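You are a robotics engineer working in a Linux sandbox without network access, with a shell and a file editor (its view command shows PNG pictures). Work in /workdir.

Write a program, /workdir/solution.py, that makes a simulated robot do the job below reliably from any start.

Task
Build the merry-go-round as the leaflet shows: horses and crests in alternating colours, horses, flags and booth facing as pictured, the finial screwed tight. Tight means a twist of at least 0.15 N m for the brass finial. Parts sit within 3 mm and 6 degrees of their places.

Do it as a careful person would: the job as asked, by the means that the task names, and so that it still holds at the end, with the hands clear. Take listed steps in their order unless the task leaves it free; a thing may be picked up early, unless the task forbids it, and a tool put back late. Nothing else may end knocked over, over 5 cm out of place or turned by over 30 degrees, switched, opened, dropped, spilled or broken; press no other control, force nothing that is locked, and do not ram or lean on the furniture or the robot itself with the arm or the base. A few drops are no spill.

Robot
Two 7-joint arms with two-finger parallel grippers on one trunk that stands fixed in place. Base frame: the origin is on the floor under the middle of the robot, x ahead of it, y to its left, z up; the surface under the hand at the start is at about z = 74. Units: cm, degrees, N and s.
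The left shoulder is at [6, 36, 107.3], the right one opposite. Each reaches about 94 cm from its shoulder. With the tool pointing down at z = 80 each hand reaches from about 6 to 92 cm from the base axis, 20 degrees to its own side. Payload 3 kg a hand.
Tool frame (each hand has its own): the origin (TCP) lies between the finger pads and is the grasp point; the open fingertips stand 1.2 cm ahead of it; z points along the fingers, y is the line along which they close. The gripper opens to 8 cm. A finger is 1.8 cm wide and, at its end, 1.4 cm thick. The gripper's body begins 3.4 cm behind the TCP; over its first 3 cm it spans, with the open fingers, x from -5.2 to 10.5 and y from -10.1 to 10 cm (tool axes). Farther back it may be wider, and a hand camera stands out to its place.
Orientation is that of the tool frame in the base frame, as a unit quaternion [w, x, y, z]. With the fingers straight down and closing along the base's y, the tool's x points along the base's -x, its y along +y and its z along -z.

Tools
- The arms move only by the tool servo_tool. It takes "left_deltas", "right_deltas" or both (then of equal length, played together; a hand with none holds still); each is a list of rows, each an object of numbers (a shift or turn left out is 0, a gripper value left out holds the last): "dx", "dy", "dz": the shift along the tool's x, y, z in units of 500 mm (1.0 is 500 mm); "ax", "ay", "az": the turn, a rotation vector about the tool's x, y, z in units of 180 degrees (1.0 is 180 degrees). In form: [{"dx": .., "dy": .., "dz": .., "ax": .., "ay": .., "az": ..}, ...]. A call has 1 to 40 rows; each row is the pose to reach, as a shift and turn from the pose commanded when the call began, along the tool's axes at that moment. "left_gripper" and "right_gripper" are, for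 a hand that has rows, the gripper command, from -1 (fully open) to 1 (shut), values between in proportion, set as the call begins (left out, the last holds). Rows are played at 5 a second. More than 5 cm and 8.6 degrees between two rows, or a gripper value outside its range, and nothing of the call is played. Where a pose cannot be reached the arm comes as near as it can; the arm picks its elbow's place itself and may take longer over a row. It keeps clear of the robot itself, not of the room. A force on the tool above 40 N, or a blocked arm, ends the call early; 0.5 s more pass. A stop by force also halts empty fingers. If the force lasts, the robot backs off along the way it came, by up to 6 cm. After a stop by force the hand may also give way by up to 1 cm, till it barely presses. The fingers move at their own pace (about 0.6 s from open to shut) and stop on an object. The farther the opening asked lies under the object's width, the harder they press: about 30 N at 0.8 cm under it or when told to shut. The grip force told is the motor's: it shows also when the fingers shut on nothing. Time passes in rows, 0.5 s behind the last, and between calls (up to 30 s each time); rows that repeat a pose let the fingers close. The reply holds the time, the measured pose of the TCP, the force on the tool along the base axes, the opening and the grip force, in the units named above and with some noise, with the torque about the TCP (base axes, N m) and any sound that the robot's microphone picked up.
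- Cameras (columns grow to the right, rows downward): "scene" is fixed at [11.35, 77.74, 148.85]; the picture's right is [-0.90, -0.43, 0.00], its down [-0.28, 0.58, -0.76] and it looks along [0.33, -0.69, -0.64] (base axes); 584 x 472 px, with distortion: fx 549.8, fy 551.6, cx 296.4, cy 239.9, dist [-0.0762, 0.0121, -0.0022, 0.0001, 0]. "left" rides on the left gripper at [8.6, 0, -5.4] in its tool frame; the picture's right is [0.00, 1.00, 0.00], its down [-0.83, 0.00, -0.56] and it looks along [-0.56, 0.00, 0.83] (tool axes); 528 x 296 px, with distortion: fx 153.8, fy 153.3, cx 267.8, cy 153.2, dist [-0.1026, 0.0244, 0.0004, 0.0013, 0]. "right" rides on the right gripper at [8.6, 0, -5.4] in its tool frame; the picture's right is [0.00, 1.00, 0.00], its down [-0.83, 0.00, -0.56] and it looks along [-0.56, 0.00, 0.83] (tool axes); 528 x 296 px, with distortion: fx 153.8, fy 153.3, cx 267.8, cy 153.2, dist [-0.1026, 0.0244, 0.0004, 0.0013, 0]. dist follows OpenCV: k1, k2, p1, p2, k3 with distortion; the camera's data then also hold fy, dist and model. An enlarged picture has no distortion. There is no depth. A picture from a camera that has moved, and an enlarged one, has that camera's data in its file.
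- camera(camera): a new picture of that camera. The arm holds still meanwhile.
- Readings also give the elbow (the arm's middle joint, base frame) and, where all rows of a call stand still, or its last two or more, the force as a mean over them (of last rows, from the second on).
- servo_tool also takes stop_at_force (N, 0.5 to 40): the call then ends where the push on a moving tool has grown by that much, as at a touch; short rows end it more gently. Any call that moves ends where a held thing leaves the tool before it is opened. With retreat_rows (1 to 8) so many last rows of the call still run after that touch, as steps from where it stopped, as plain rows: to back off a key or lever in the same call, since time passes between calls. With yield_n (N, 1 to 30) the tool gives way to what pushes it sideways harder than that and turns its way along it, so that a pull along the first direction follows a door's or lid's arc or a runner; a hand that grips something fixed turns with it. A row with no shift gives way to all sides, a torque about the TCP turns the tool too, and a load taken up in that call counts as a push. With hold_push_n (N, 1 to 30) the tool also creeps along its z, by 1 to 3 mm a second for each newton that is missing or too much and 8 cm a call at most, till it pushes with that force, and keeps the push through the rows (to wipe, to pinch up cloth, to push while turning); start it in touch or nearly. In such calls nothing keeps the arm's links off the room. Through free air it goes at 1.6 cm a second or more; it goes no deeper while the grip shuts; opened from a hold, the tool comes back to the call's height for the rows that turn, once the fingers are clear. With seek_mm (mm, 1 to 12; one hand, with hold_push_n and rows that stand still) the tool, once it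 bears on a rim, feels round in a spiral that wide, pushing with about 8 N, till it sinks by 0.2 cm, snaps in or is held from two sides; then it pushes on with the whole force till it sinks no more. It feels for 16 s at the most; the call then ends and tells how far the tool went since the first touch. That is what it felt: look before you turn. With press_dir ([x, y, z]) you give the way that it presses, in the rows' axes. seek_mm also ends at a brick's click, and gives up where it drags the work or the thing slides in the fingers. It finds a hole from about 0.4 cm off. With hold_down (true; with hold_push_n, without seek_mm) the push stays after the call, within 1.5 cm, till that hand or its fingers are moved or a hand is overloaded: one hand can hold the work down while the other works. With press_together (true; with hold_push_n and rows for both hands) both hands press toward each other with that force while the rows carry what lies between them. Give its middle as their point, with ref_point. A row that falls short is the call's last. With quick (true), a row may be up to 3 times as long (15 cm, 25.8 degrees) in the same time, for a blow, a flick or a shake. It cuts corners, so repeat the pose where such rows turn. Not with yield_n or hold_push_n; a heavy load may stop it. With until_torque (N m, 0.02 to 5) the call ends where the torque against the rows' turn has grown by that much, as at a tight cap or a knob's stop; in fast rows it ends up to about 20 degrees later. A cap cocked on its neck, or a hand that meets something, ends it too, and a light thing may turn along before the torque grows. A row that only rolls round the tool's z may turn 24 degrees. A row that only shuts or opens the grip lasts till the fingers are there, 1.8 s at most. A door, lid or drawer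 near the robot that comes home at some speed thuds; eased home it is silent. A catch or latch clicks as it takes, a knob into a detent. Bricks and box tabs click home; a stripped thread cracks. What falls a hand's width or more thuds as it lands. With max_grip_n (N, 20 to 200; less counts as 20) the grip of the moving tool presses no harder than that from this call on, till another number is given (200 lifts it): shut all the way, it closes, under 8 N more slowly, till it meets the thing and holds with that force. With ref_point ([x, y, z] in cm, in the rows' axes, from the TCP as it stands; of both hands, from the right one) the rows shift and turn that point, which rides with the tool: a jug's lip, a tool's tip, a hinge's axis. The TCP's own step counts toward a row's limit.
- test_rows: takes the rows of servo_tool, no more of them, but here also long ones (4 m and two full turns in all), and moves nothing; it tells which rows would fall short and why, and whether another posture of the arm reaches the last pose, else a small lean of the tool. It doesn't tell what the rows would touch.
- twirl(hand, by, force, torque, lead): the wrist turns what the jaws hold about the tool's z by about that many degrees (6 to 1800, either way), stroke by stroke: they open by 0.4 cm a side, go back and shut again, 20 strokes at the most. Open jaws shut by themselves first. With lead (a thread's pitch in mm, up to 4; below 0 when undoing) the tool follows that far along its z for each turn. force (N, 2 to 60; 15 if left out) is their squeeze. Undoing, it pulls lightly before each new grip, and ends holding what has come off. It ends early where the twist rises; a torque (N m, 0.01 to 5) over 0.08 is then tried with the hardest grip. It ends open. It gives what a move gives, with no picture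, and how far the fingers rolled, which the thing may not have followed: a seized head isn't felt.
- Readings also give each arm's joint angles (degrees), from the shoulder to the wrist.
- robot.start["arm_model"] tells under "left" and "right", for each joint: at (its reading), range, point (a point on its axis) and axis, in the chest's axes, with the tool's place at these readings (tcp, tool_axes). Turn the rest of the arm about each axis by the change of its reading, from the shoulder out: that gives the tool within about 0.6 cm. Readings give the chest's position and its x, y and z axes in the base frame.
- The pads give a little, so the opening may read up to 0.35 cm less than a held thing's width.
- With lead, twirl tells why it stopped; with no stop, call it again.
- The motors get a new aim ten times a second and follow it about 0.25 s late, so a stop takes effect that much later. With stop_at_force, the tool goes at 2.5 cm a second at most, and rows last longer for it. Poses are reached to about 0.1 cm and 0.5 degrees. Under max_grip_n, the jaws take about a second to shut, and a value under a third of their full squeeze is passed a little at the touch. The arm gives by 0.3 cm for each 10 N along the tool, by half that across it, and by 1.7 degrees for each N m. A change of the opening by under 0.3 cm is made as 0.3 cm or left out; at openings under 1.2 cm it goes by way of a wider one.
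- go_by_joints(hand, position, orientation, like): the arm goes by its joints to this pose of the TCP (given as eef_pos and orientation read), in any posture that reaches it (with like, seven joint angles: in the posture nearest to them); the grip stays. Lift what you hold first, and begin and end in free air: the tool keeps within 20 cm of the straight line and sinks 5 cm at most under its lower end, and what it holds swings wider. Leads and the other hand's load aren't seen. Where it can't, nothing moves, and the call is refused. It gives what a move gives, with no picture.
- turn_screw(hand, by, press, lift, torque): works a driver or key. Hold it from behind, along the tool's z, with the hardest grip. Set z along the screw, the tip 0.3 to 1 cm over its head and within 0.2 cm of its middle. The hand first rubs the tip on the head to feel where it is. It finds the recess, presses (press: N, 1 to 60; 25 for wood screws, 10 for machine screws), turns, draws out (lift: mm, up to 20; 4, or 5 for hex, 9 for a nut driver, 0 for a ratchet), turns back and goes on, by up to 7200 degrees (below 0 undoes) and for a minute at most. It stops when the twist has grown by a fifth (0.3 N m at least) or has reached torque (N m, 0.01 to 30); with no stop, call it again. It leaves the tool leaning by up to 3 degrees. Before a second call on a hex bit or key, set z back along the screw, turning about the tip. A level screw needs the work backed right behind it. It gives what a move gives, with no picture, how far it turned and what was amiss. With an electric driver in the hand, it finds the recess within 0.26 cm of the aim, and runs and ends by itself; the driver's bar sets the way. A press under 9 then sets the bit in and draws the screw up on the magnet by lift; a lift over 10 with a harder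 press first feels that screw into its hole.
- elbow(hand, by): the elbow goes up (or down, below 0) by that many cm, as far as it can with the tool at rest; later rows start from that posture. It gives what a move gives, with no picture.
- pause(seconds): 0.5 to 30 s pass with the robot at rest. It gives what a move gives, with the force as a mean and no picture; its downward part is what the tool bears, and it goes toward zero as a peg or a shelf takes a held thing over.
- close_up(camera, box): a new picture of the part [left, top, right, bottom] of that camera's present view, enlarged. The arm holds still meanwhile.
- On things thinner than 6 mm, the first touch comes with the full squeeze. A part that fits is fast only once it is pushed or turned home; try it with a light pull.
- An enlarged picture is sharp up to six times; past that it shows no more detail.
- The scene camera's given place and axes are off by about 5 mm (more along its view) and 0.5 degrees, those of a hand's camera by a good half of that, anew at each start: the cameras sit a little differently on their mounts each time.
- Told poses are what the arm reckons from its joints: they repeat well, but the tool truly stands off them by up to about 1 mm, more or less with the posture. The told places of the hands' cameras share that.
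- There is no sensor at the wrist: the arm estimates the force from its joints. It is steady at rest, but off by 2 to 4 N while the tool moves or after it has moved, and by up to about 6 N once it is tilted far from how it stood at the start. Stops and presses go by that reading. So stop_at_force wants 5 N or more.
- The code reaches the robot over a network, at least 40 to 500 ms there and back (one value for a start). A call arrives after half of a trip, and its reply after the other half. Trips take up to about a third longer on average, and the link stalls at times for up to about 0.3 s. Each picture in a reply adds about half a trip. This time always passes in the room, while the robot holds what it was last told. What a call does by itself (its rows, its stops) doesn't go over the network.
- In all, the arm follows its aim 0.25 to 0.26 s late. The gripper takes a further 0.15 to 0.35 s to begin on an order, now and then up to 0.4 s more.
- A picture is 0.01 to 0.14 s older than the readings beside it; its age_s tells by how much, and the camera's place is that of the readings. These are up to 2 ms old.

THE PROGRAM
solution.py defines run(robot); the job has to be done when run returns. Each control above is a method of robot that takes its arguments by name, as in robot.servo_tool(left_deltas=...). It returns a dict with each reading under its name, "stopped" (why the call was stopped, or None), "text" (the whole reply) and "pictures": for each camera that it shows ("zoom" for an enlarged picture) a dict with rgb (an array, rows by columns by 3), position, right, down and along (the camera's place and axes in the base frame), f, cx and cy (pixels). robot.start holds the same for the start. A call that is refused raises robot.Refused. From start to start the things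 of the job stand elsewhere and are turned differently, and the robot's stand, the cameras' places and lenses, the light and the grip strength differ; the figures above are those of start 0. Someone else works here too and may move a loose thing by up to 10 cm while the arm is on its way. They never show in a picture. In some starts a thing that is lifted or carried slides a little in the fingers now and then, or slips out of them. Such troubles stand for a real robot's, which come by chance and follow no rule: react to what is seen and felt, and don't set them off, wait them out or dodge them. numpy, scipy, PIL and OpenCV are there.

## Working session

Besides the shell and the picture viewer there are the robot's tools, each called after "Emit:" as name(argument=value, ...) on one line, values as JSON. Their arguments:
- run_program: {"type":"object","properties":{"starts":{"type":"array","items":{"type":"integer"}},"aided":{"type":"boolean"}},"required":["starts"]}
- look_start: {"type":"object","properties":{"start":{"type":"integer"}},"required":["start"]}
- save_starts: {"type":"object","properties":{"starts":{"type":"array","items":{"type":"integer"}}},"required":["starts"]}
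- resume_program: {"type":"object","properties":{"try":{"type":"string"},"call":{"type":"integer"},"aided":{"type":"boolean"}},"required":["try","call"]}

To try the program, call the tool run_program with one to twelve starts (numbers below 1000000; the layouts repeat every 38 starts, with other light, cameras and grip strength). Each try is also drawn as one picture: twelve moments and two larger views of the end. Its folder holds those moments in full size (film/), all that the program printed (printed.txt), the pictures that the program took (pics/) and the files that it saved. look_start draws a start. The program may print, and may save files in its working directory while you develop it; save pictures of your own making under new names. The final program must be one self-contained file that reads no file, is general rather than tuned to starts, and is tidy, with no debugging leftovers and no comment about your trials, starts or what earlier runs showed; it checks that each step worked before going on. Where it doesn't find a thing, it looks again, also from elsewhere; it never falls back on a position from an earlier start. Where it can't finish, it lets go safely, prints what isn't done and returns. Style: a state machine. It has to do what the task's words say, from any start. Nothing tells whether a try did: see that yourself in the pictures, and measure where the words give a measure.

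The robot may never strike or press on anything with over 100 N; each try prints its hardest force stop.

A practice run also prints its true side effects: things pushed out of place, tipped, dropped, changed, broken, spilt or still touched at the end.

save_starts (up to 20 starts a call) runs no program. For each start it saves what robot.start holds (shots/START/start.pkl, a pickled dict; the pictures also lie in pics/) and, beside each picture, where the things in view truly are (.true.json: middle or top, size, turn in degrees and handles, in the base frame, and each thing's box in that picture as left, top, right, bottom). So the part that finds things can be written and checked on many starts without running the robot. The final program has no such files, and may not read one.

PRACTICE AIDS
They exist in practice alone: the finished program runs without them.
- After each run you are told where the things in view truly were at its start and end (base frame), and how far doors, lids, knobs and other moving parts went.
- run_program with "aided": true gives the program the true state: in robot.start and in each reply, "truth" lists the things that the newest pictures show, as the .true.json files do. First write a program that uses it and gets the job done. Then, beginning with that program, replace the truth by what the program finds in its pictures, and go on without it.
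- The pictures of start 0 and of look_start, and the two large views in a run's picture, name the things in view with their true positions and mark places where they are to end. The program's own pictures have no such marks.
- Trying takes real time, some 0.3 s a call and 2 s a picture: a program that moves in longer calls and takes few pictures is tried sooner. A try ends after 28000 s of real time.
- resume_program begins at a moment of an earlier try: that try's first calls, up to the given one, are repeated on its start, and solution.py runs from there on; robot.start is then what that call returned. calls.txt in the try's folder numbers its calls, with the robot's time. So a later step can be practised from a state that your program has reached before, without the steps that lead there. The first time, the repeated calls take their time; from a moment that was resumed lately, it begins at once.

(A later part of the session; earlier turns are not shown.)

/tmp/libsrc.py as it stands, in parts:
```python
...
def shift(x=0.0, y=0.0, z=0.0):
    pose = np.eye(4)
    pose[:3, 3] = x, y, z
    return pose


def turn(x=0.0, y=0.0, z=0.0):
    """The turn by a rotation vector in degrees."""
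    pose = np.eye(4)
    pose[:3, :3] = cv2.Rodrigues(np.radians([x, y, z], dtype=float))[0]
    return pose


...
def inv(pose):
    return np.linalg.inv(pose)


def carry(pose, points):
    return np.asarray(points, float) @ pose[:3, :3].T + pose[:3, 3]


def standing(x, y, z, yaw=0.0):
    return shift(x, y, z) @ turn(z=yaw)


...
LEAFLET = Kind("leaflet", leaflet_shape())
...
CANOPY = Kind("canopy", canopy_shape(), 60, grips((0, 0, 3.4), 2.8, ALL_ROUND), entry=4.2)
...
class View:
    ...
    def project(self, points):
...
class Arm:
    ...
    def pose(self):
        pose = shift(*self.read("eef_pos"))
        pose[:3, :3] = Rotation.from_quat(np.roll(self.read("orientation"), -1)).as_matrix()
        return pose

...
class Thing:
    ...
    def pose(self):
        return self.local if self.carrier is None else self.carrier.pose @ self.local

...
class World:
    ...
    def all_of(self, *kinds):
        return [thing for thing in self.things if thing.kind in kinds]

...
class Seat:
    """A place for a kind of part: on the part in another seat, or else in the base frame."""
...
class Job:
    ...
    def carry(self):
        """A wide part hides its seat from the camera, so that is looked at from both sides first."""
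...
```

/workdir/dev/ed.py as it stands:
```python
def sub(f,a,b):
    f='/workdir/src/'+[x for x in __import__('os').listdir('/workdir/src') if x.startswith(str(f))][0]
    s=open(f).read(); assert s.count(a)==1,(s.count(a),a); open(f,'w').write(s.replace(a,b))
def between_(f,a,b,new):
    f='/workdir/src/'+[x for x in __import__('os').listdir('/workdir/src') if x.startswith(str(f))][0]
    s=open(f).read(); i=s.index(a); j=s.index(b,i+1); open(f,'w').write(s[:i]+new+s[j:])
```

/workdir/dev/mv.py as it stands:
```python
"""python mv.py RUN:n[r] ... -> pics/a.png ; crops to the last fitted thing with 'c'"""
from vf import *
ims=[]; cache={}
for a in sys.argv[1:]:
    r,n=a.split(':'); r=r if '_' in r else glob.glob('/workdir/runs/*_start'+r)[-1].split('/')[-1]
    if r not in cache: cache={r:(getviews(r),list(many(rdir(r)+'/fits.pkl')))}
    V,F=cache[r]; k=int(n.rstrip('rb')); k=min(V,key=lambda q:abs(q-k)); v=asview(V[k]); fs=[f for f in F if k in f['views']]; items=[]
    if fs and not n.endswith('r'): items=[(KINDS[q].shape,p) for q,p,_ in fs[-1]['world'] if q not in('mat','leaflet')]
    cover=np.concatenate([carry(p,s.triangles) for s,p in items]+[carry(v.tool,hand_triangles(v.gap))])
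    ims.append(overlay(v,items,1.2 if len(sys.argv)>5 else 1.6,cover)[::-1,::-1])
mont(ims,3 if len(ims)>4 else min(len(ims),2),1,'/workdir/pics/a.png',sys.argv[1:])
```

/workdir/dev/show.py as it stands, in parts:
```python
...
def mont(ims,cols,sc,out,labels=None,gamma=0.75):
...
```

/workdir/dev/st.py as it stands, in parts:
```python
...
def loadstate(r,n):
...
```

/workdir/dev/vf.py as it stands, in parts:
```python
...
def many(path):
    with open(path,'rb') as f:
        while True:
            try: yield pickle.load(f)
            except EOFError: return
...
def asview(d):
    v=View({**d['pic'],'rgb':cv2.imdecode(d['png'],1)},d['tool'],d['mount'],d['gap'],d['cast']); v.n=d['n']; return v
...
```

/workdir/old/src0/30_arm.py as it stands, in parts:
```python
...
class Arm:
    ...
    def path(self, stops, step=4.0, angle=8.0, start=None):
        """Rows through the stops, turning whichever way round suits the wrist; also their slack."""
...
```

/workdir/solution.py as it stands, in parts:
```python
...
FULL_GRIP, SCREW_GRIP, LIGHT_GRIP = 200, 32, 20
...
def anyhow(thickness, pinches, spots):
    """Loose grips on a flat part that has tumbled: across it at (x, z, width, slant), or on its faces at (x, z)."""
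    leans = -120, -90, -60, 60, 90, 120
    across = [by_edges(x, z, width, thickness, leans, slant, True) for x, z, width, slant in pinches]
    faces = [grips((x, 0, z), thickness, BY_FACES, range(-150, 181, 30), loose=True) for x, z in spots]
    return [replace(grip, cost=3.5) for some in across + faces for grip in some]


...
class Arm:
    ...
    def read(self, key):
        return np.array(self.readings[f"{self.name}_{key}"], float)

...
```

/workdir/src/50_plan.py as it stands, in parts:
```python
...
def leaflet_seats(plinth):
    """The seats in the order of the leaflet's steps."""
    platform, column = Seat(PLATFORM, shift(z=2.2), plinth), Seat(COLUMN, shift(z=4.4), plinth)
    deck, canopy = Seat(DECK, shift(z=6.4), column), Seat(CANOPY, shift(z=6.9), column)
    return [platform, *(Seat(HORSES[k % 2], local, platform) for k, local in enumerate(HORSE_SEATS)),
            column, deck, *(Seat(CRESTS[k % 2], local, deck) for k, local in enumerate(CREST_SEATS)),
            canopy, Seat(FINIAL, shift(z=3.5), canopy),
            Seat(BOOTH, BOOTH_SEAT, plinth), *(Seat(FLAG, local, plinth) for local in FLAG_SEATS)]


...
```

```bash
cd /workdir/dev; cat > lf.py <<'E'
import cv2,numpy as np
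im=cv2.imread('/workdir/pics/leaf.png')
src=np.float32([(1294,1046),(1484,1003),(1493,1189),(1309,1231)]); W,H=17.0,19.55; s=30
dst=np.float32([(0,0),(W,0),(W,H),(0,H)])*s
r=cv2.warpPerspective(im,cv2.getPerspectiveTransform(src,dst),(int(W*s),int(H*s)),flags=cv2.INTER_CUBIC)
c=np.array([W/2,8.07])*s
print([(a,'R' if int(p[2])-int(p[1])>60 else 'w') for a in range(-55,125,10) for p in [r[int(c[1]-4*s*np.sin(np.radians(a))),int(c[0]+4*s*np.cos(np.radians(a)))]]])
a=cv2.imread('/workdir/pics/a.png'); a=cv2.resize(a,None,fx=r.shape[0]/a.shape[0],fy=r.shape[0]/a.shape[0])
cv2.imwrite('/workdir/pics/b.png',np.hstack([r,a[:r.shape[0]]]))
E
python mv.py 035_start38:767r 035_start38:770r 035_start38:778r 035_start38:781r; python lf.py
```

```text
[(-55, 'w'), (-45, 'w'), (-35, 'w'), (-25, 'R'), (-15, 'R'), (-5, 'R'), (5, 'w'), (15, 'w'), (25, 'w'), (35, 'R'), (45, 'R'), (55, 'R'), (65, 'w'), (75, 'w'), (85, 'w'), (95, 'R'), (105, 'R'), (115, 'R')]
```

View /workdir/pics/b.png

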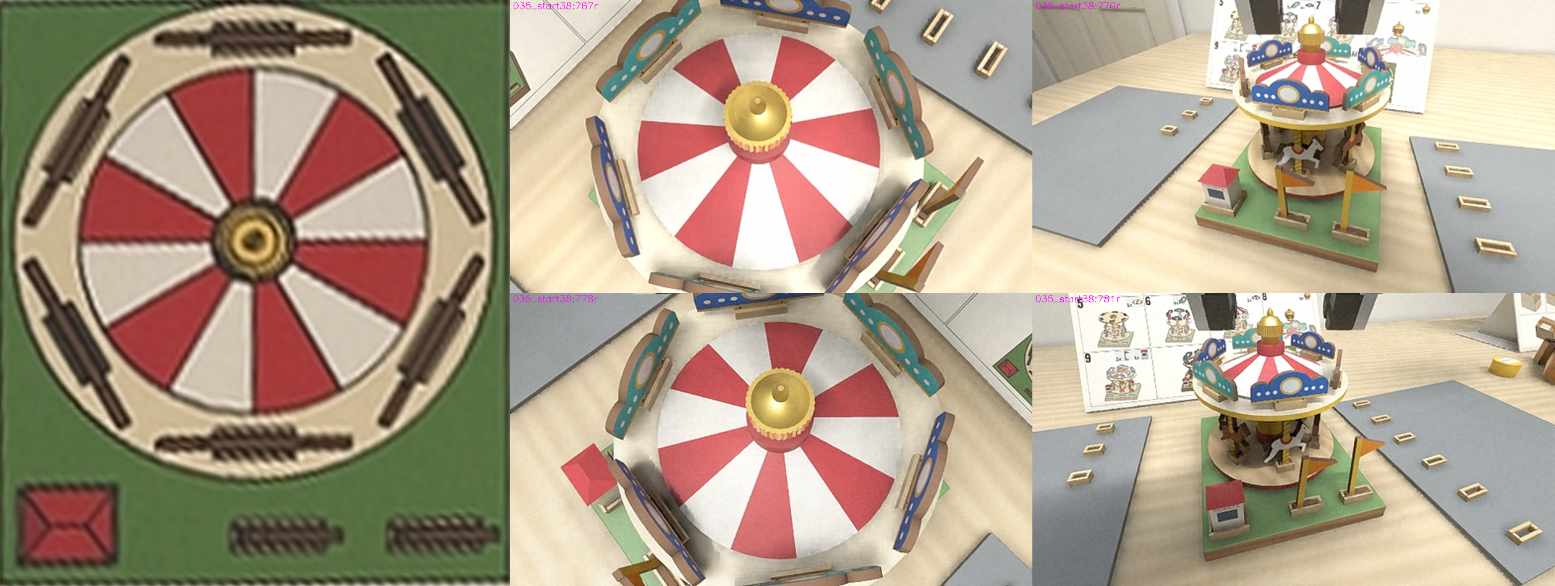

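```bash
cd /workdir/dev; python - <<'E'
from ed import *
sub('50','Seat(CANOPY, shift(z=6.9), column)','Seat(CANOPY, standing(0, 0, 6.9, 30), column)')
E
cat > lf2.py <<'E'
from st import *
import os
ims=[];names=[]
for d in sorted(glob.glob('/workdir/runs/03[014]_*')):
    r=d.split('/')[-1]; f=sorted(glob.glob(d+'/st/*_PLAN.pkl'))
    if not f: continue
    job=loadstate(r,int(os.path.basename(f[0])[:4])); L=job.world.all_of(LEAFLET)[0].pose@shift(z=0.7)@turn(x=60)
    s=16; xs=np.arange(-6,3,1/s); ys=np.arange(9.3,0.5,-1/s); P=carry(L,np.dstack([*np.meshgrid(xs,ys),np.zeros((len(ys),len(xs)))]))
    best_=None
    for v in many(d+'/views.pkl'):
        if v['n']<45 or 'dist' in v['pic'] and v['pic']['f']<200: continue
        if v['pic']['f']<200: continue
        cam=v['tool']@v['mount']; q=carry(inv(cam),P[[0,0,-1,-1],[0,-1,0,-1]])
        if q[:,2].min()<3: continue
        px=q[:,:2]/q[:,2:]*v['pic']['f']+(v['pic']['cx'],v['pic']['cy'])
        if px.min()<-15 or (px>(543,311)).any(): continue
        w=asview(v); im=cv2.remap(w.rgb,w.project(P).astype(np.float32),None,cv2.INTER_CUBIC)
        white=(im[:, :12].min(2)>120).mean()+(im[:, -12:].min(2)>120).mean(); sc=v['pic']['f']/q[:,2].mean()*white**4
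        if best_ is None or sc>best_[0]: best_=(sc,im)
    if best_: ims.append(cv2.resize(best_[1],None,fx=1.5,fy=1.5)); names.append(str(int(r.split('start')[1])%38))
mont(ims,8,1,'/workdir/pics/a.png',names); print(len(ims))
E
python lf2.py
```

```text
35
```

View /workdir/pics/a.png

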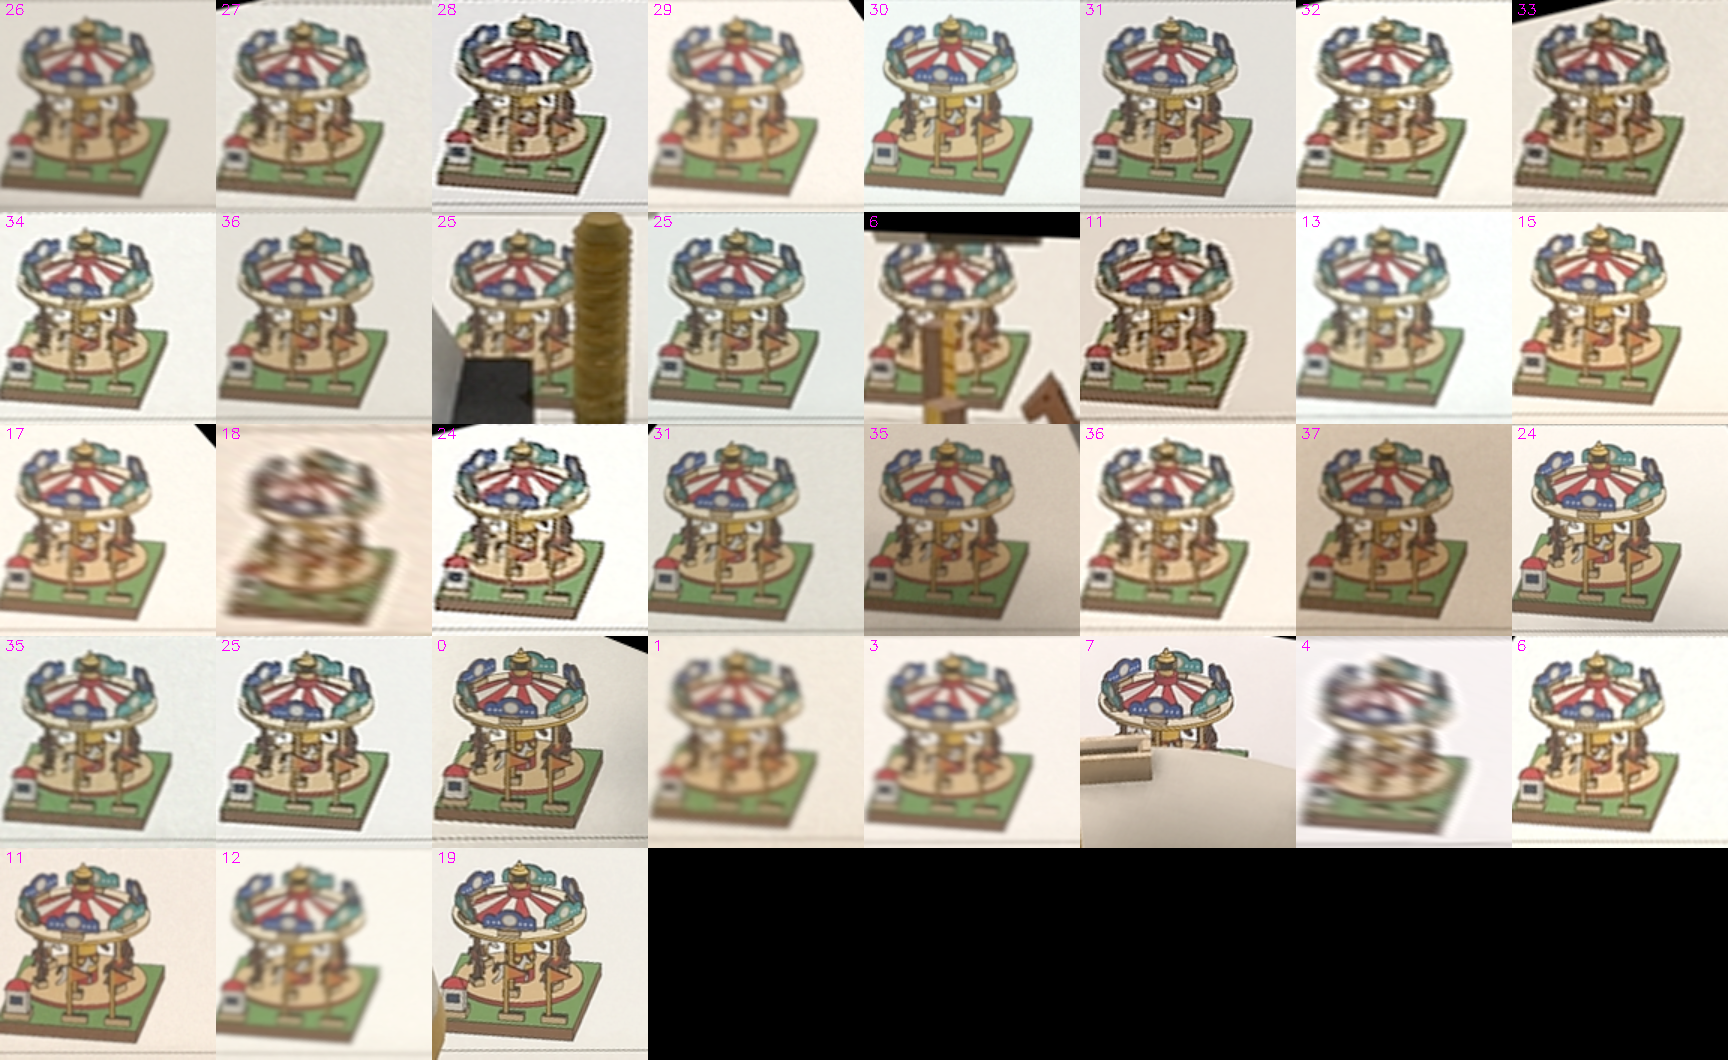

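```bash
cd /workdir/dev; python - <<'E'
from ed import *
sub('15','''    """Loose grips on a flat part that has tumbled: across it''','''    """Light, loose grips on a flat part that has tumbled: across it''')
sub('15','replace(grip, cost=3.5) for some','replace(grip, cost=3.5, force=LIGHT_GRIP) for some')
E
cd ..; echo "{'limit':4500}" > dev/cfg.txt; cat src/*.py dev/tail.py > solution.py; rm -rf dev/src_038; cp -r src dev/src_038; python -c "import ast;ast.parse(open('solution.py').read())"; df -h /workdir | tail -1
```

```text
/dev/vda        252G   13G   69G  16% /
```

Emit:
run_program(starts=[154,156,157,160,161,162,166,168,172,173,174,175])

```text
start 154: the program ran to its end; ended at 312 s after 167 calls; force stops 0; side effects: none; picture: runs/038_start154/film.png
truly, at the start (base frame, cm): fairground plinth middle [70.9, 4.0, 76.9], turned -117.0 degrees; round platform middle [84.6, 50.6, 75.8], turned 133.0 degrees; carousel horse middle [68.2, 47.5, 78.6], turned -90.0 degrees; carousel horse middle [63.0, 40.4, 78.6], turned -90.0 degrees; carousel horse middle [85.2, 28.5, 78.6], turned -90.0 degrees; carousel horse middle [63.0, 47.4, 78.6], turned -90.0 degrees; carousel horse middle [80.6, 28.5, 78.6], turned -90.0 degrees; carousel horse middle [76.0, 28.5, 78.6], turned -90.0 degrees; centre column middle [60.7, -22.8, 80.3], turned 46.0 degrees; upper deck middle [77.7, -30.3, 75.5], turned -91.0 degrees; painted crest middle [61.1, -15.0, 76.3], turned -91.0 degrees; painted crest middle [65.7, -15.1, 76.3], turned -91.0 degrees; painted crest middle [74.9, -15.3, 76.3], turned -91.0 degrees; painted crest middle [70.3, -15.2, 76.3], turned -91.0 degrees; painted crest middle [79.5, -15.3, 76.3], turned -91.0 degrees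; painted crest middle [84.1, -15.4, 76.3], turned -91.0 degrees
truly, at the end (base frame, cm): fairground plinth middle [67.0, 0.1, 76.9], turned -90.0 degrees; round platform middle [84.6, 50.6, 75.8], turned 133.0 degrees; carousel horse middle [68.2, 47.5, 78.6], turned -90.0 degrees; carousel horse middle [63.0, 40.4, 78.6], turned -90.0 degrees; carousel horse middle [85.2, 28.5, 78.6], turned -90.0 degrees; carousel horse middle [63.0, 47.4, 78.6], turned -90.0 degrees; carousel horse middle [80.6, 28.5, 78.6], turned -90.0 degrees; carousel horse middle [76.0, 28.5, 78.6], turned -90.0 degrees; centre column middle [60.7, -22.8, 80.3], turned 46.0 degrees; upper deck middle [77.7, -30.3, 75.5], turned -91.0 degrees; painted crest middle [61.1, -15.0, 76.3], turned -91.0 degrees; painted crest middle [65.7, -15.1, 76.3], turned -91.0 degrees; painted crest middle [74.9, -15.3, 76.3], turned -91.0 degrees; painted crest middle [70.3, -15.2, 76.3], turned -91.0 degrees; painted crest middle [79.5, -15.3, 76.3], turned -91.0 degrees; painted crest middle [84.1, -15.4, 76.3], turned -91.0 degrees
Not done: platform, white horse, brown horse, white horse, brown horse, white horse, brown horse, column, upper deck, blue crest, teal crest, blue crest, teal crest, blue crest, teal crest, canopy, finial, booth, flag, flag
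seated 0 attempts 110000000000000000000 pinches 00000000000000000000 calls 167 real 381 cpu 53 MB 292

start 156: the program ran to its end; ended at 1424 s after 732 calls; force stops 0; side effects: none; picture: runs/038_start156/film.png
truly, at the start (base frame, cm): fairground plinth middle [65.0, -9.4, 76.9], turned -97.0 degrees; round platform middle [73.5, 29.9, 75.8], turned -52.0 degrees; carousel horse middle [58.2, 32.4, 78.6], turned -90.0 degrees; carousel horse middle [53.0, 25.4, 78.6], turned -90.0 degrees; carousel horse middle [75.2, 13.5, 78.6], turned -90.0 degrees; carousel horse middle [53.0, 32.4, 78.6], turned -90.0 degrees; carousel horse middle [70.6, 13.5, 78.6], turned -90.0 degrees; carousel horse middle [66.0, 13.5, 78.6], turned -90.0 degrees; centre column middle [49.4, -39.8, 80.3], turned -69.0 degrees; upper deck middle [68.0, -46.3, 75.5], turned -90.0 degrees; painted crest middle [51.1, -31.3, 76.3], turned -90.0 degrees; painted crest middle [55.7, -31.3, 76.3], turned -90.0 degrees; painted crest middle [64.9, -31.3, 76.3], turned -90.0 degrees; painted crest middle [60.3, -31.3, 76.3], turned -90.0 degrees; painted crest middle [69.5, -31.3, 76.3], turned -90.0 degrees; painted crest middle [74.1, -31.3, 76.3], turned -90.0 degrees
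truly, at the end (base frame, cm): fairground plinth middle [56.9, -9.4, 76.9], turned -90.0 degrees; round platform middle [58.6, -9.4, 77.3], turned -29.0 degrees; carousel horse middle [61.5, -14.0, 80.7], turned 31.0 degrees; carousel horse middle [64.0, -9.3, 80.7], turned 91.0 degrees; carousel horse middle [61.1, -4.7, 80.7], turned 151.0 degrees; carousel horse middle [55.8, -4.9, 80.7], turned -149.0 degrees; carousel horse middle [53.2, -9.6, 80.7], turned -89.0 degrees; carousel horse middle [56.1, -14.2, 80.7], turned -29.0 degrees; centre column middle [58.6, -9.4, 84.0], turned -30.0 degrees; upper deck middle [58.6, -9.4, 85.6], turned -91.0 degrees; painted crest middle [51.8, -9.4, 86.9], turned -91.0 degrees; painted crest middle [55.2, -15.3, 86.9], turned 149.0 degrees; painted crest middle [61.9, -15.4, 86.9], turned -151.0 degrees; painted crest middle [65.4, -9.5, 86.9], turned -91.0 degrees; painted crest middle [62.1, -3.6, 86.9], turned 150.0 degrees; painted crest middle [55.3, -3.7, 86.9], turned -151.0 degrees
The merry-go-round is built and its finial is tight.
seated 20 attempts 21111111111111112211 pinches 00100000000000100000 calls 732 real 1385 cpu 162 MB 303

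start 157: the program ran to its end; ended at 1605 s after 874 calls; force stops 1, the hardest at 40 N; side effects: none; picture: runs/038_start157/film.png
truly, at the start (base frame, cm): fairground plinth middle [52.9, 1.7, 76.9], turned 95.0 degrees; round platform middle [66.3, 41.4, 75.8], turned -147.0 degrees; carousel horse middle [47.9, 45.6, 78.6], turned -90.0 degrees; carousel horse middle [42.7, 38.6, 78.6], turned -90.0 degrees; carousel horse middle [65.0, 26.7, 78.6], turned -90.0 degrees; carousel horse middle [42.7, 45.6, 78.6], turned -90.0 degrees; carousel horse middle [60.4, 26.6, 78.6], turned -90.0 degrees; carousel horse middle [55.8, 26.6, 78.6], turned -90.0 degrees; centre column middle [44.5, -24.9, 80.3], turned -74.0 degrees; upper deck middle [62.9, -39.0, 75.5], turned 105.0 degrees; painted crest middle [42.5, -18.2, 76.3], turned -90.0 degrees; painted crest middle [47.1, -18.2, 76.3], turned -90.0 degrees; painted crest middle [56.3, -18.2, 76.3], turned -90.0 degrees; painted crest middle [51.7, -18.2, 76.3], turned -90.0 degrees; painted crest middle [60.9, -18.2, 76.3], turned -90.0 degrees; painted crest middle [65.5, -18.2, 76.3], turned -90.0 degrees
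truly, at the end (base frame, cm): fairground plinth middle [53.0, 1.8, 76.9], turned -90.0 degrees; round platform middle [54.7, 1.8, 77.3], turned -149.0 degrees; carousel horse middle [57.2, 6.5, 80.7], turned 151.0 degrees; carousel horse middle [52.2, -3.0, 80.7], turned -29.0 degrees; carousel horse middle [57.6, -2.8, 80.7], turned 31.0 degrees; carousel horse middle [49.3, 1.6, 80.7], turned -89.0 degrees; carousel horse middle [51.9, 6.3, 80.7], turned -149.0 degrees; centre column middle [54.7, 1.8, 84.0], turned -30.0 degrees; upper deck middle [54.7, 1.8, 85.6], turned 91.0 degrees; painted crest middle [47.9, 1.7, 86.9], turned -90.0 degrees; painted crest middle [51.4, -4.1, 86.9], turned 151.0 degrees; painted crest middle [57.8, -3.3, 87.0], turned -149.0 degrees; painted crest middle [61.5, 1.9, 86.9], turned -90.0 degrees; painted crest middle [58.1, 7.7, 86.9], turned 151.0 degrees; painted crest middle [51.2, 7.7, 86.9], turned -149.0 degrees; striped roof middle [54.7, 1.8, 87.0], turned -89.0 degrees
Not done: blue crest
seated 20 attempts 21113111111111112311 pinches 00000000001400100000 calls 874 real 1487 cpu 221 MB 292

start 160: the program ran to its end; ended at 1382 s after 750 calls; force stops 0; side effects: none; picture: runs/038_start160/film.png
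truly, at the start (base frame, cm): fairground plinth middle [68.1, -11.0, 76.9], turned -164.0 degrees; round platform middle [77.6, 31.9, 75.8], turned 113.0 degrees; carousel horse middle [61.7, 35.0, 78.6], turned -93.0 degrees; carousel horse middle [56.1, 28.3, 78.6], turned -93.0 degrees; carousel horse middle [77.6, 15.0, 78.6], turned -93.0 degrees; carousel horse middle [56.5, 35.3, 78.6], turned -93.0 degrees; carousel horse middle [73.0, 15.3, 78.6], turned -93.0 degrees; carousel horse middle [68.4, 15.5, 78.6], turned -93.0 degrees; centre column middle [57.9, -36.9, 80.3], turned 8.0 degrees; upper deck middle [77.0, -44.0, 75.5], turned -174.0 degrees; painted crest middle [57.5, -30.0, 76.3], turned -88.0 degrees; painted crest middle [62.1, -29.8, 76.3], turned -88.0 degrees; painted crest middle [71.3, -29.4, 76.3], turned -88.0 degrees; painted crest middle [66.7, -29.6, 76.3], turned -88.0 degrees; painted crest middle [75.9, -29.3, 76.3], turned -88.0 degrees; painted crest middle [80.5, -29.1, 76.3], turned -88.0 degrees
truly, at the end (base frame, cm): fairground plinth middle [64.2, -3.1, 76.9], turned -90.0 degrees; round platform middle [65.9, -3.0, 77.3], turned 90.0 degrees; carousel horse middle [68.6, 1.7, 80.7], turned 150.0 degrees; carousel horse middle [71.3, -3.0, 80.7], turned 90.0 degrees; carousel horse middle [68.7, -7.7, 80.7], turned 30.0 degrees; carousel horse middle [63.2, 1.6, 80.7], turned -150.0 degrees; carousel horse middle [60.5, -3.1, 80.7], turned -90.0 degrees; carousel horse middle [63.3, -7.8, 80.7], turned -30.0 degrees; centre column middle [65.9, -3.1, 84.0], turned 30.0 degrees; upper deck middle [65.9, -3.1, 85.6], turned -151.0 degrees; painted crest middle [59.1, -3.0, 86.9], turned -91.0 degrees; painted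 crest middle [62.4, -8.9, 86.9], turned 149.0 degrees; painted crest middle [69.2, -9.0, 86.9], turned 29.0 degrees; painted crest middle [72.7, -3.2, 86.9], turned -91.0 degrees; painted crest middle [69.4, 2.7, 86.9], turned -31.0 degrees; painted crest middle [62.6, 2.8, 86.9], turned 29.0 degrees
The merry-go-round is built and its finial is tight.
seated 20 attempts 31111111111111111511 pinches 00000000000000000000 calls 750 real 1271 cpu 147 MB 305

start 161: the program ran to its end; ended at 1189 s after 661 calls; force stops 0; side effects: none; picture: runs/038_start161/film.png
truly, at the start (base frame, cm): fairground plinth middle [59.0, 4.8, 76.9], turned -126.0 degrees; round platform middle [68.6, 44.0, 75.8], turned -152.0 degrees; carousel horse middle [51.6, 46.5, 78.6], turned -92.0 degrees; carousel horse middle [46.1, 39.7, 78.6], turned -92.0 degrees; carousel horse middle [67.8, 26.8, 78.6], turned -92.0 degrees; carousel horse middle [46.4, 46.7, 78.6], turned -92.0 degrees; carousel horse middle [63.2, 27.0, 78.6], turned -92.0 degrees; carousel horse middle [58.6, 27.2, 78.6], turned -92.0 degrees; centre column middle [53.1, -24.4, 80.3], turned -61.0 degrees; upper deck middle [70.9, -32.2, 75.5], turned -165.0 degrees; painted crest middle [46.6, -16.9, 76.3], turned -86.0 degrees; painted crest middle [51.2, -16.5, 76.3], turned -86.0 degrees; painted crest middle [60.3, -15.8, 76.3], turned -86.0 degrees; painted crest middle [55.7, -16.2, 76.3], turned -86.0 degrees; painted crest middle [64.9, -15.4, 76.3], turned -86.0 degrees; painted crest middle [69.5, -15.1, 76.3], turned -86.0 degrees
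truly, at the end (base frame, cm): fairground plinth middle [59.1, 4.9, 76.9], turned -91.0 degrees; round platform middle [60.8, 4.8, 77.3], turned -150.0 degrees; carousel horse middle [63.5, 9.5, 80.7], turned 149.0 degrees; carousel horse middle [58.1, 0.1, 80.7], turned -30.0 degrees; carousel horse middle [63.5, 0.2, 80.7], turned 30.0 degrees; carousel horse middle [58.1, 9.5, 80.7], turned -151.0 degrees; carousel horse middle [55.4, 4.8, 80.7], turned -90.0 degrees; carousel horse middle [66.2, 4.9, 80.7], turned 89.0 degrees; centre column middle [60.8, 4.8, 84.0], turned -90.0 degrees; upper deck middle [60.8, 4.8, 85.6], turned -149.0 degrees; painted crest middle [54.0, 4.7, 86.9], turned -89.0 degrees; painted crest middle [57.5, -1.1, 86.9], turned 151.0 degrees; painted crest middle [64.3, -1.0, 86.9], turned 31.0 degrees; painted crest middle [67.6, 4.9, 86.9], turned -89.0 degrees; painted crest middle [64.1, 10.7, 86.9], turned -29.0 degrees; painted crest middle [57.3, 10.6, 86.9], turned 31.0 degrees
The merry-go-round is built and its finial is tight.
seated 20 attempts 21111111111111111111 pinches 00000000000000000000 calls 661 real 1191 cpu 125 MB 305

start 162: the program ran to its end; ended at 1305 s after 717 calls; force stops 0; side effects: none; picture: runs/038_start162/film.png
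truly, at the start (base frame, cm): fairground plinth middle [71.9, -4.8, 76.9], turned -104.0 degrees; round platform middle [78.0, 41.8, 75.8], turned -141.0 degrees; carousel horse middle [63.2, 37.4, 78.6], turned -90.0 degrees; carousel horse middle [58.0, 30.4, 78.6], turned -90.0 degrees; carousel horse middle [80.2, 18.5, 78.6], turned -90.0 degrees; carousel horse middle [58.0, 37.4, 78.6], turned -90.0 degrees; carousel horse middle [75.6, 18.5, 78.6], turned -90.0 degrees; carousel horse middle [71.0, 18.5, 78.6], turned -90.0 degrees; centre column middle [60.2, -31.4, 80.3], turned -176.0 degrees; upper deck middle [76.1, -40.5, 75.5], turned -55.0 degrees; painted crest middle [56.4, -24.5, 76.3], turned -87.0 degrees; painted crest middle [61.0, -24.3, 76.3], turned -87.0 degrees; painted crest middle [70.2, -23.9, 76.3], turned -87.0 degrees; painted crest middle [65.6, -24.1, 76.3], turned -87.0 degrees; painted crest middle [74.8, -23.7, 76.3], turned -87.0 degrees; painted crest middle [79.4, -23.4, 76.3], turned -87.0 degrees
truly, at the end (base frame, cm): fairground plinth middle [62.0, -2.9, 76.9], turned -90.0 degrees; round platform middle [63.7, -3.0, 77.3], turned 152.0 degrees; carousel horse middle [66.6, -7.5, 80.7], turned 31.0 degrees; carousel horse middle [61.2, -7.7, 80.7], turned -28.0 degrees; carousel horse middle [66.2, 1.8, 80.7], turned 152.0 degrees; carousel horse middle [60.8, 1.6, 80.7], turned -148.0 degrees; carousel horse middle [58.3, -3.2, 80.7], turned -88.0 degrees; carousel horse middle [69.1, -2.7, 80.7], turned 92.0 degrees; centre column middle [63.7, -2.9, 84.0], turned -150.0 degrees; upper deck middle [63.7, -2.9, 85.6], turned -29.0 degrees; painted crest middle [56.9, -3.1, 86.9], turned -89.0 degrees; painted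 crest middle [60.4, -8.9, 86.9], turned 151.0 degrees; painted crest middle [67.2, -8.7, 86.9], turned -149.0 degrees; painted crest middle [70.5, -2.8, 86.9], turned -89.0 degrees; painted crest middle [67.0, 3.0, 86.9], turned -28.0 degrees; painted crest middle [60.2, 2.9, 86.9], turned 31.0 degrees
The merry-go-round is built and its finial is tight.
seated 20 attempts 21111111111111112211 pinches 00000000000000000000 calls 717 real 1279 cpu 152 MB 305

start 166: the program ran to its end; ended at 1769 s after 859 calls; force stops 0; side effects: none; picture: runs/038_start166/film.png
truly, at the start (base frame, cm): fairground plinth middle [50.4, -8.3, 76.9], turned -169.0 degrees; round platform middle [56.3, 36.7, 75.8], turned -153.0 degrees; carousel horse middle [43.2, 32.4, 78.6], turned -90.0 degrees; carousel horse middle [38.0, 25.4, 78.6], turned -90.0 degrees; carousel horse middle [60.2, 13.4, 78.6], turned -90.0 degrees; carousel horse middle [38.0, 32.4, 78.6], turned -90.0 degrees; carousel horse middle [55.6, 13.4, 78.6], turned -90.0 degrees; carousel horse middle [51.0, 13.4, 78.6], turned -90.0 degrees; centre column middle [42.3, -36.4, 80.3], turned -98.0 degrees; upper deck middle [57.3, -47.9, 75.5], turned -115.0 degrees; painted crest middle [37.5, -28.2, 76.3], turned -90.0 degrees; painted crest middle [42.1, -28.2, 76.3], turned -90.0 degrees; painted crest middle [51.3, -28.2, 76.3], turned -90.0 degrees; painted crest middle [46.7, -28.2, 76.3], turned -90.0 degrees; painted crest middle [55.9, -28.2, 76.3], turned -90.0 degrees; painted crest middle [60.5, -28.2, 76.3], turned -90.0 degrees
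truly, at the end (base frame, cm): fairground plinth middle [52.0, -5.4, 76.9], turned -90.0 degrees; round platform middle [53.7, -5.4, 77.3], turned -89.0 degrees; carousel horse middle [56.3, -0.7, 80.7], turned 151.0 degrees; carousel horse middle [59.1, -5.3, 80.7], turned 91.0 degrees; carousel horse middle [56.5, -10.0, 80.7], turned 31.0 degrees; carousel horse middle [50.9, -0.8, 80.7], turned -149.0 degrees; carousel horse middle [48.3, -5.6, 80.7], turned -89.0 degrees; carousel horse middle [51.1, -10.2, 80.7], turned -29.0 degrees; centre column middle [53.7, -5.4, 84.0], turned -90.0 degrees; upper deck middle [53.7, -5.4, 85.6], turned -89.0 degrees; painted crest middle [57.0, 0.5, 86.9], turned 151.0 degrees; painted crest middle [50.3, -11.3, 86.9], turned 151.0 degrees; painted crest middle [46.8, -5.5, 86.9], turned -89.0 degrees; painted crest middle [60.4, -5.3, 86.9], turned -89.0 degrees; painted crest middle [57.1, -11.3, 86.9], turned -149.0 degrees; painted crest middle [50.2, 0.4, 86.9], turned -149.0 degrees
The merry-go-round is built and its finial is tight.
seated 20 attempts 31111111111111112124 pinches 00000000000001100000 calls 859 real 1482 cpu 155 MB 302

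start 168: the program ran to its end; ended at 1456 s after 703 calls; force stops 0; side effects: none; picture: runs/038_start168/film.png
truly, at the start (base frame, cm): fairground plinth middle [64.4, -3.0, 76.9], turned -96.0 degrees; round platform middle [76.4, 32.1, 75.8], turned -22.0 degrees; carousel horse middle [58.3, 36.8, 78.6], turned -93.0 degrees; carousel horse middle [52.7, 30.1, 78.6], turned -93.0 degrees; carousel horse middle [74.2, 16.9, 78.6], turned -93.0 degrees; carousel horse middle [53.1, 37.1, 78.6], turned -93.0 degrees; carousel horse middle [69.6, 17.1, 78.6], turned -93.0 degrees; carousel horse middle [65.0, 17.4, 78.6], turned -93.0 degrees; centre column middle [51.8, -41.4, 80.3], turned -132.0 degrees; upper deck middle [72.2, -43.3, 75.5], turned 14.0 degrees; painted crest middle [52.6, -27.0, 76.3], turned -89.0 degrees; painted crest middle [57.2, -26.9, 76.3], turned -89.0 degrees; painted crest middle [66.4, -26.8, 76.3], turned -89.0 degrees; painted crest middle [61.8, -26.9, 76.3], turned -89.0 degrees; painted crest middle [71.0, -26.8, 76.3], turned -89.0 degrees; painted crest middle [75.6, -26.7, 76.3], turned -89.0 degrees
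truly, at the end (base frame, cm): fairground plinth middle [60.3, -5.0, 76.9], turned -93.0 degrees; round platform middle [61.9, -5.1, 77.3], turned -33.0 degrees; carousel horse middle [64.8, -0.6, 80.7], turned 147.0 degrees; carousel horse middle [59.1, -9.7, 80.7], turned -32.0 degrees; carousel horse middle [64.5, -9.9, 80.7], turned 27.0 degrees; carousel horse middle [59.4, -0.4, 80.7], turned -153.0 degrees; carousel horse middle [56.5, -5.0, 80.7], turned -93.0 degrees; carousel horse middle [67.3, -5.3, 80.7], turned 87.0 degrees; centre column middle [61.9, -5.1, 84.0], turned -153.0 degrees; upper deck middle [61.9, -5.2, 85.6], turned 27.0 degrees; painted crest middle [55.2, -4.8, 86.9], turned 87.0 degrees; painted crest middle [58.2, -10.9, 86.9], turned -33.0 degrees; painted crest middle [65.0, -11.2, 86.9], turned 26.0 degrees; painted crest middle [68.7, -5.5, 86.9], turned -93.0 degrees; painted crest middle [65.6, 0.5, 86.9], turned 147.0 degrees; painted crest middle [58.8, 0.9, 86.9], turned -153.0 degrees
The merry-go-round is built and its finial is tight.
seated 20 attempts 21111111111111111211 pinches 00000000000000000000 calls 703 real 1320 cpu 138 MB 305

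start 172: the program ran to its end; ended at 1157 s after 654 calls; force stops 0; side effects: none; picture: runs/038_start172/film.png
truly, at the start (base frame, cm): fairground plinth middle [74.1, 6.2, 76.9], turned 171.0 degrees; round platform middle [74.3, 45.0, 75.8], turned -90.0 degrees; carousel horse middle [62.7, 49.7, 78.6], turned -90.0 degrees; carousel horse middle [57.5, 42.7, 78.6], turned -90.0 degrees; carousel horse middle [79.7, 30.7, 78.6], turned -90.0 degrees; carousel horse middle [57.5, 49.7, 78.6], turned -90.0 degrees; carousel horse middle [75.1, 30.7, 78.6], turned -90.0 degrees; carousel horse middle [70.5, 30.7, 78.6], turned -90.0 degrees; centre column middle [61.4, -21.6, 80.3], turned -72.0 degrees; upper deck middle [74.7, -27.1, 75.5], turned -89.0 degrees; painted crest middle [57.4, -12.6, 76.3], turned -89.0 degrees; painted crest middle [62.0, -12.4, 76.3], turned -89.0 degrees; painted crest middle [71.2, -12.2, 76.3], turned -89.0 degrees; painted crest middle [66.6, -12.3, 76.3], turned -89.0 degrees; painted crest middle [75.8, -12.1, 76.3], turned -89.0 degrees; painted crest middle [80.4, -12.0, 76.3], turned -89.0 degrees
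truly, at the end (base frame, cm): fairground plinth middle [64.2, 2.1, 76.9], turned -90.0 degrees; round platform middle [65.9, 2.1, 77.3], turned -91.0 degrees; carousel horse middle [68.6, -2.6, 80.7], turned 29.0 degrees; carousel horse middle [71.3, 2.0, 80.7], turned 89.0 degrees; carousel horse middle [68.7, 6.7, 80.7], turned 149.0 degrees; carousel horse middle [63.3, 6.8, 80.7], turned -152.0 degrees; carousel horse middle [60.6, 2.2, 80.7], turned -91.0 degrees; carousel horse middle [63.2, -2.6, 80.7], turned -31.0 degrees; centre column middle [65.9, 2.1, 84.0], turned -91.0 degrees; upper deck middle [65.9, 2.1, 85.6], turned -91.0 degrees; painted crest middle [59.1, 2.2, 86.9], turned -91.0 degrees; painted crest middle [62.4, -3.7, 86.9], turned 149.0 degrees; painted crest middle [69.2, -3.8, 86.9], turned -151.0 degrees; painted crest middle [72.7, 2.0, 86.9], turned -91.0 degrees; painted crest middle [69.4, 7.9, 86.9], turned 149.0 degrees; painted crest middle [62.6, 8.0, 86.9], turned -151.0 degrees
The merry-go-round is built and its finial is tight.
seated 20 attempts 21111111111111111111 pinches 00000000000000000000 calls 654 real 1160 cpu 132 MB 292

start 173: the program ran to its end; ended at 1683 s after 892 calls; force stops 0; side effects: none; picture: runs/038_start173/film.png
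truly, at the start (base frame, cm): fairground plinth middle [62.5, -0.2, 76.9], turned -138.0 degrees; round platform middle [76.5, 40.7, 75.8], turned 24.0 degrees; carousel horse middle [58.6, 39.4, 78.6], turned -92.0 degrees; carousel horse middle [53.2, 32.6, 78.6], turned -92.0 degrees; carousel horse middle [75.0, 19.9, 78.6], turned -92.0 degrees; carousel horse middle [53.4, 39.6, 78.6], turned -92.0 degrees; carousel horse middle [70.4, 20.0, 78.6], turned -92.0 degrees; carousel horse middle [65.8, 20.2, 78.6], turned -92.0 degrees; centre column middle [58.4, -32.9, 80.3], turned -22.0 degrees; upper deck middle [73.8, -42.1, 75.5], turned 10.0 degrees; painted crest middle [52.5, -23.2, 76.3], turned -90.0 degrees; painted crest middle [57.1, -23.2, 76.3], turned -90.0 degrees; painted crest middle [66.3, -23.2, 76.3], turned -90.0 degrees; painted crest middle [61.7, -23.2, 76.3], turned -90.0 degrees; painted crest middle [70.9, -23.2, 76.3], turned -90.0 degrees; painted crest middle [75.5, -23.2, 76.3], turned -90.0 degrees
truly, at the end (base frame, cm): fairground plinth middle [62.5, -0.2, 76.9], turned -91.0 degrees; round platform middle [64.2, -0.2, 77.3], turned 28.0 degrees; carousel horse middle [66.7, -5.0, 80.7], turned 28.0 degrees; carousel horse middle [61.4, -4.8, 80.7], turned -31.0 degrees; carousel horse middle [67.0, 4.4, 80.7], turned 148.0 degrees; carousel horse middle [61.6, 4.5, 80.7], turned -152.0 degrees; carousel horse middle [58.8, -0.1, 80.7], turned -92.0 degrees; carousel horse middle [69.6, -0.3, 80.7], turned 88.0 degrees; centre column middle [64.1, -0.2, 84.0], turned -31.0 degrees; upper deck middle [64.1, -0.2, 85.6], turned 29.0 degrees; painted crest middle [67.6, 5.6, 86.9], turned 149.0 degrees; painted crest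 middle [60.6, -6.1, 86.9], turned 149.0 degrees; painted crest middle [57.4, -0.1, 86.9], turned -91.0 degrees; painted crest middle [70.9, -0.3, 86.9], turned -91.0 degrees; painted crest middle [67.5, -6.1, 86.9], turned -150.0 degrees; painted crest middle [60.8, 5.7, 86.9], turned -151.0 degrees
The merry-go-round is built and its finial is tight.
seated 20 attempts 21111111111111116111 pinches 00000000000010000000 calls 892 real 1589 cpu 301 MB 298

start 174: the program ran to its end; ended at 1476 s after 826 calls; force stops 0; side effects: none; picture: runs/038_start174/film.png
truly, at the start (base frame, cm): fairground plinth middle [60.3, 3.8, 76.9], turned -30.0 degrees; round platform middle [73.1, 42.9, 75.8], turned 8.0 degrees; carousel horse middle [53.9, 44.3, 78.6], turned -92.0 degrees; carousel horse middle [48.5, 37.5, 78.6], turned -92.0 degrees; carousel horse middle [70.3, 24.8, 78.6], turned -92.0 degrees; carousel horse middle [48.7, 44.5, 78.6], turned -92.0 degrees; carousel horse middle [65.7, 25.0, 78.6], turned -92.0 degrees; carousel horse middle [61.1, 25.1, 78.6], turned -92.0 degrees; centre column middle [53.8, -31.4, 80.3], turned 6.0 degrees; upper deck middle [70.2, -36.2, 75.5], turned -116.0 degrees; painted crest middle [47.2, -22.3, 76.3], turned -86.0 degrees; painted crest middle [51.8, -22.0, 76.3], turned -86.0 degrees; painted crest middle [61.0, -21.3, 76.3], turned -86.0 degrees; painted crest middle [56.4, -21.7, 76.3], turned -86.0 degrees; painted crest middle [65.6, -21.0, 76.3], turned -86.0 degrees; painted crest middle [70.2, -20.7, 76.3], turned -86.0 degrees
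truly, at the end (base frame, cm): fairground plinth middle [53.1, 4.7, 76.9], turned -90.0 degrees; round platform middle [54.8, 4.7, 77.3], turned 29.0 degrees; carousel horse middle [57.5, 9.4, 80.7], turned 149.0 degrees; carousel horse middle [52.1, 0.1, 80.7], turned -30.0 degrees; carousel horse middle [57.5, 0.0, 80.7], turned 29.0 degrees; carousel horse middle [52.1, 9.4, 80.7], turned -151.0 degrees; carousel horse middle [49.4, 4.7, 80.7], turned -91.0 degrees; carousel horse middle [60.2, 4.7, 80.7], turned 90.0 degrees; centre column middle [54.8, 4.7, 84.0], turned 30.0 degrees; upper deck middle [54.8, 4.7, 85.6], turned -91.0 degrees; painted crest middle [48.0, 4.8, 86.9], turned 89.0 degrees; painted crest middle [51.4, -1.1, 86.9], turned 149.0 degrees; painted crest middle [58.2, -1.2, 86.9], turned 29.0 degrees; painted crest middle [61.7, 4.7, 86.9], turned 89.0 degrees; painted crest middle [58.3, 10.6, 86.9], turned -31.0 degrees; painted crest middle [51.5, 10.6, 86.9], turned -151.0 degrees
The merry-go-round is built and its finial is tight.
seated 20 attempts 31111112111111114111 pinches 00000000000010000000 calls 826 real 1392 cpu 167 MB 303

start 175: the program ran to its end; ended at 1448 s after 824 calls; force stops 0; side effects: none; picture: runs/038_start175/film.png
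truly, at the start (base frame, cm): fairground plinth middle [57.0, 7.3, 76.9], turned 61.0 degrees; round platform middle [72.3, 42.4, 75.8], turned -163.0 degrees; carousel horse middle [52.5, 47.8, 78.6], turned -91.0 degrees; carousel horse middle [47.2, 40.9, 78.6], turned -91.0 degrees; carousel horse middle [69.2, 28.6, 78.6], turned -91.0 degrees; carousel horse middle [47.3, 47.9, 78.6], turned -91.0 degrees; carousel horse middle [64.6, 28.7, 78.6], turned -91.0 degrees; carousel horse middle [60.0, 28.7, 78.6], turned -91.0 degrees; centre column middle [53.5, -24.7, 80.3], turned 10.0 degrees; upper deck middle [73.7, -30.3, 75.5], turned -98.0 degrees; painted crest middle [47.5, -13.2, 76.3], turned -90.0 degrees; painted crest middle [52.1, -13.2, 76.3], turned -90.0 degrees; painted crest middle [61.3, -13.2, 76.3], turned -90.0 degrees; painted crest middle [56.7, -13.2, 76.3], turned -90.0 degrees; painted crest middle [65.9, -13.2, 76.3], turned -90.0 degrees; painted crest middle [70.5, -13.2, 76.3], turned -90.0 degrees
truly, at the end (base frame, cm): fairground plinth middle [57.1, 7.4, 76.9], turned -90.0 degrees; round platform middle [58.8, 7.4, 77.3], turned -150.0 degrees; carousel horse middle [61.4, 12.1, 80.7], turned 150.0 degrees; carousel horse middle [64.2, 7.5, 80.7], turned 90.0 degrees; carousel horse middle [61.6, 2.7, 80.7], turned 30.0 degrees; carousel horse middle [56.0, 12.0, 80.7], turned -149.0 degrees; carousel horse middle [53.4, 7.3, 80.7], turned -90.0 degrees; carousel horse middle [56.2, 2.6, 80.7], turned -30.0 degrees; centre column middle [58.8, 7.3, 84.0], turned -30.0 degrees; upper deck middle [58.8, 7.3, 85.6], turned -90.0 degrees; painted crest middle [52.0, 7.4, 86.9], turned -91.0 degrees; painted crest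 middle [65.5, 7.2, 86.9], turned -91.0 degrees; painted crest middle [62.1, 1.4, 86.9], turned -150.0 degrees; painted crest middle [55.4, 1.4, 86.9], turned 149.0 degrees; painted crest middle [62.2, 13.2, 86.9], turned 150.0 degrees; painted crest middle [55.4, 13.2, 86.9], turned -150.0 degrees
The merry-go-round is built and its finial is tight.
seated 20 attempts 21111112111111215111 pinches 00000000000100100000 calls 824 real 1342 cpu 148 MB 305
```

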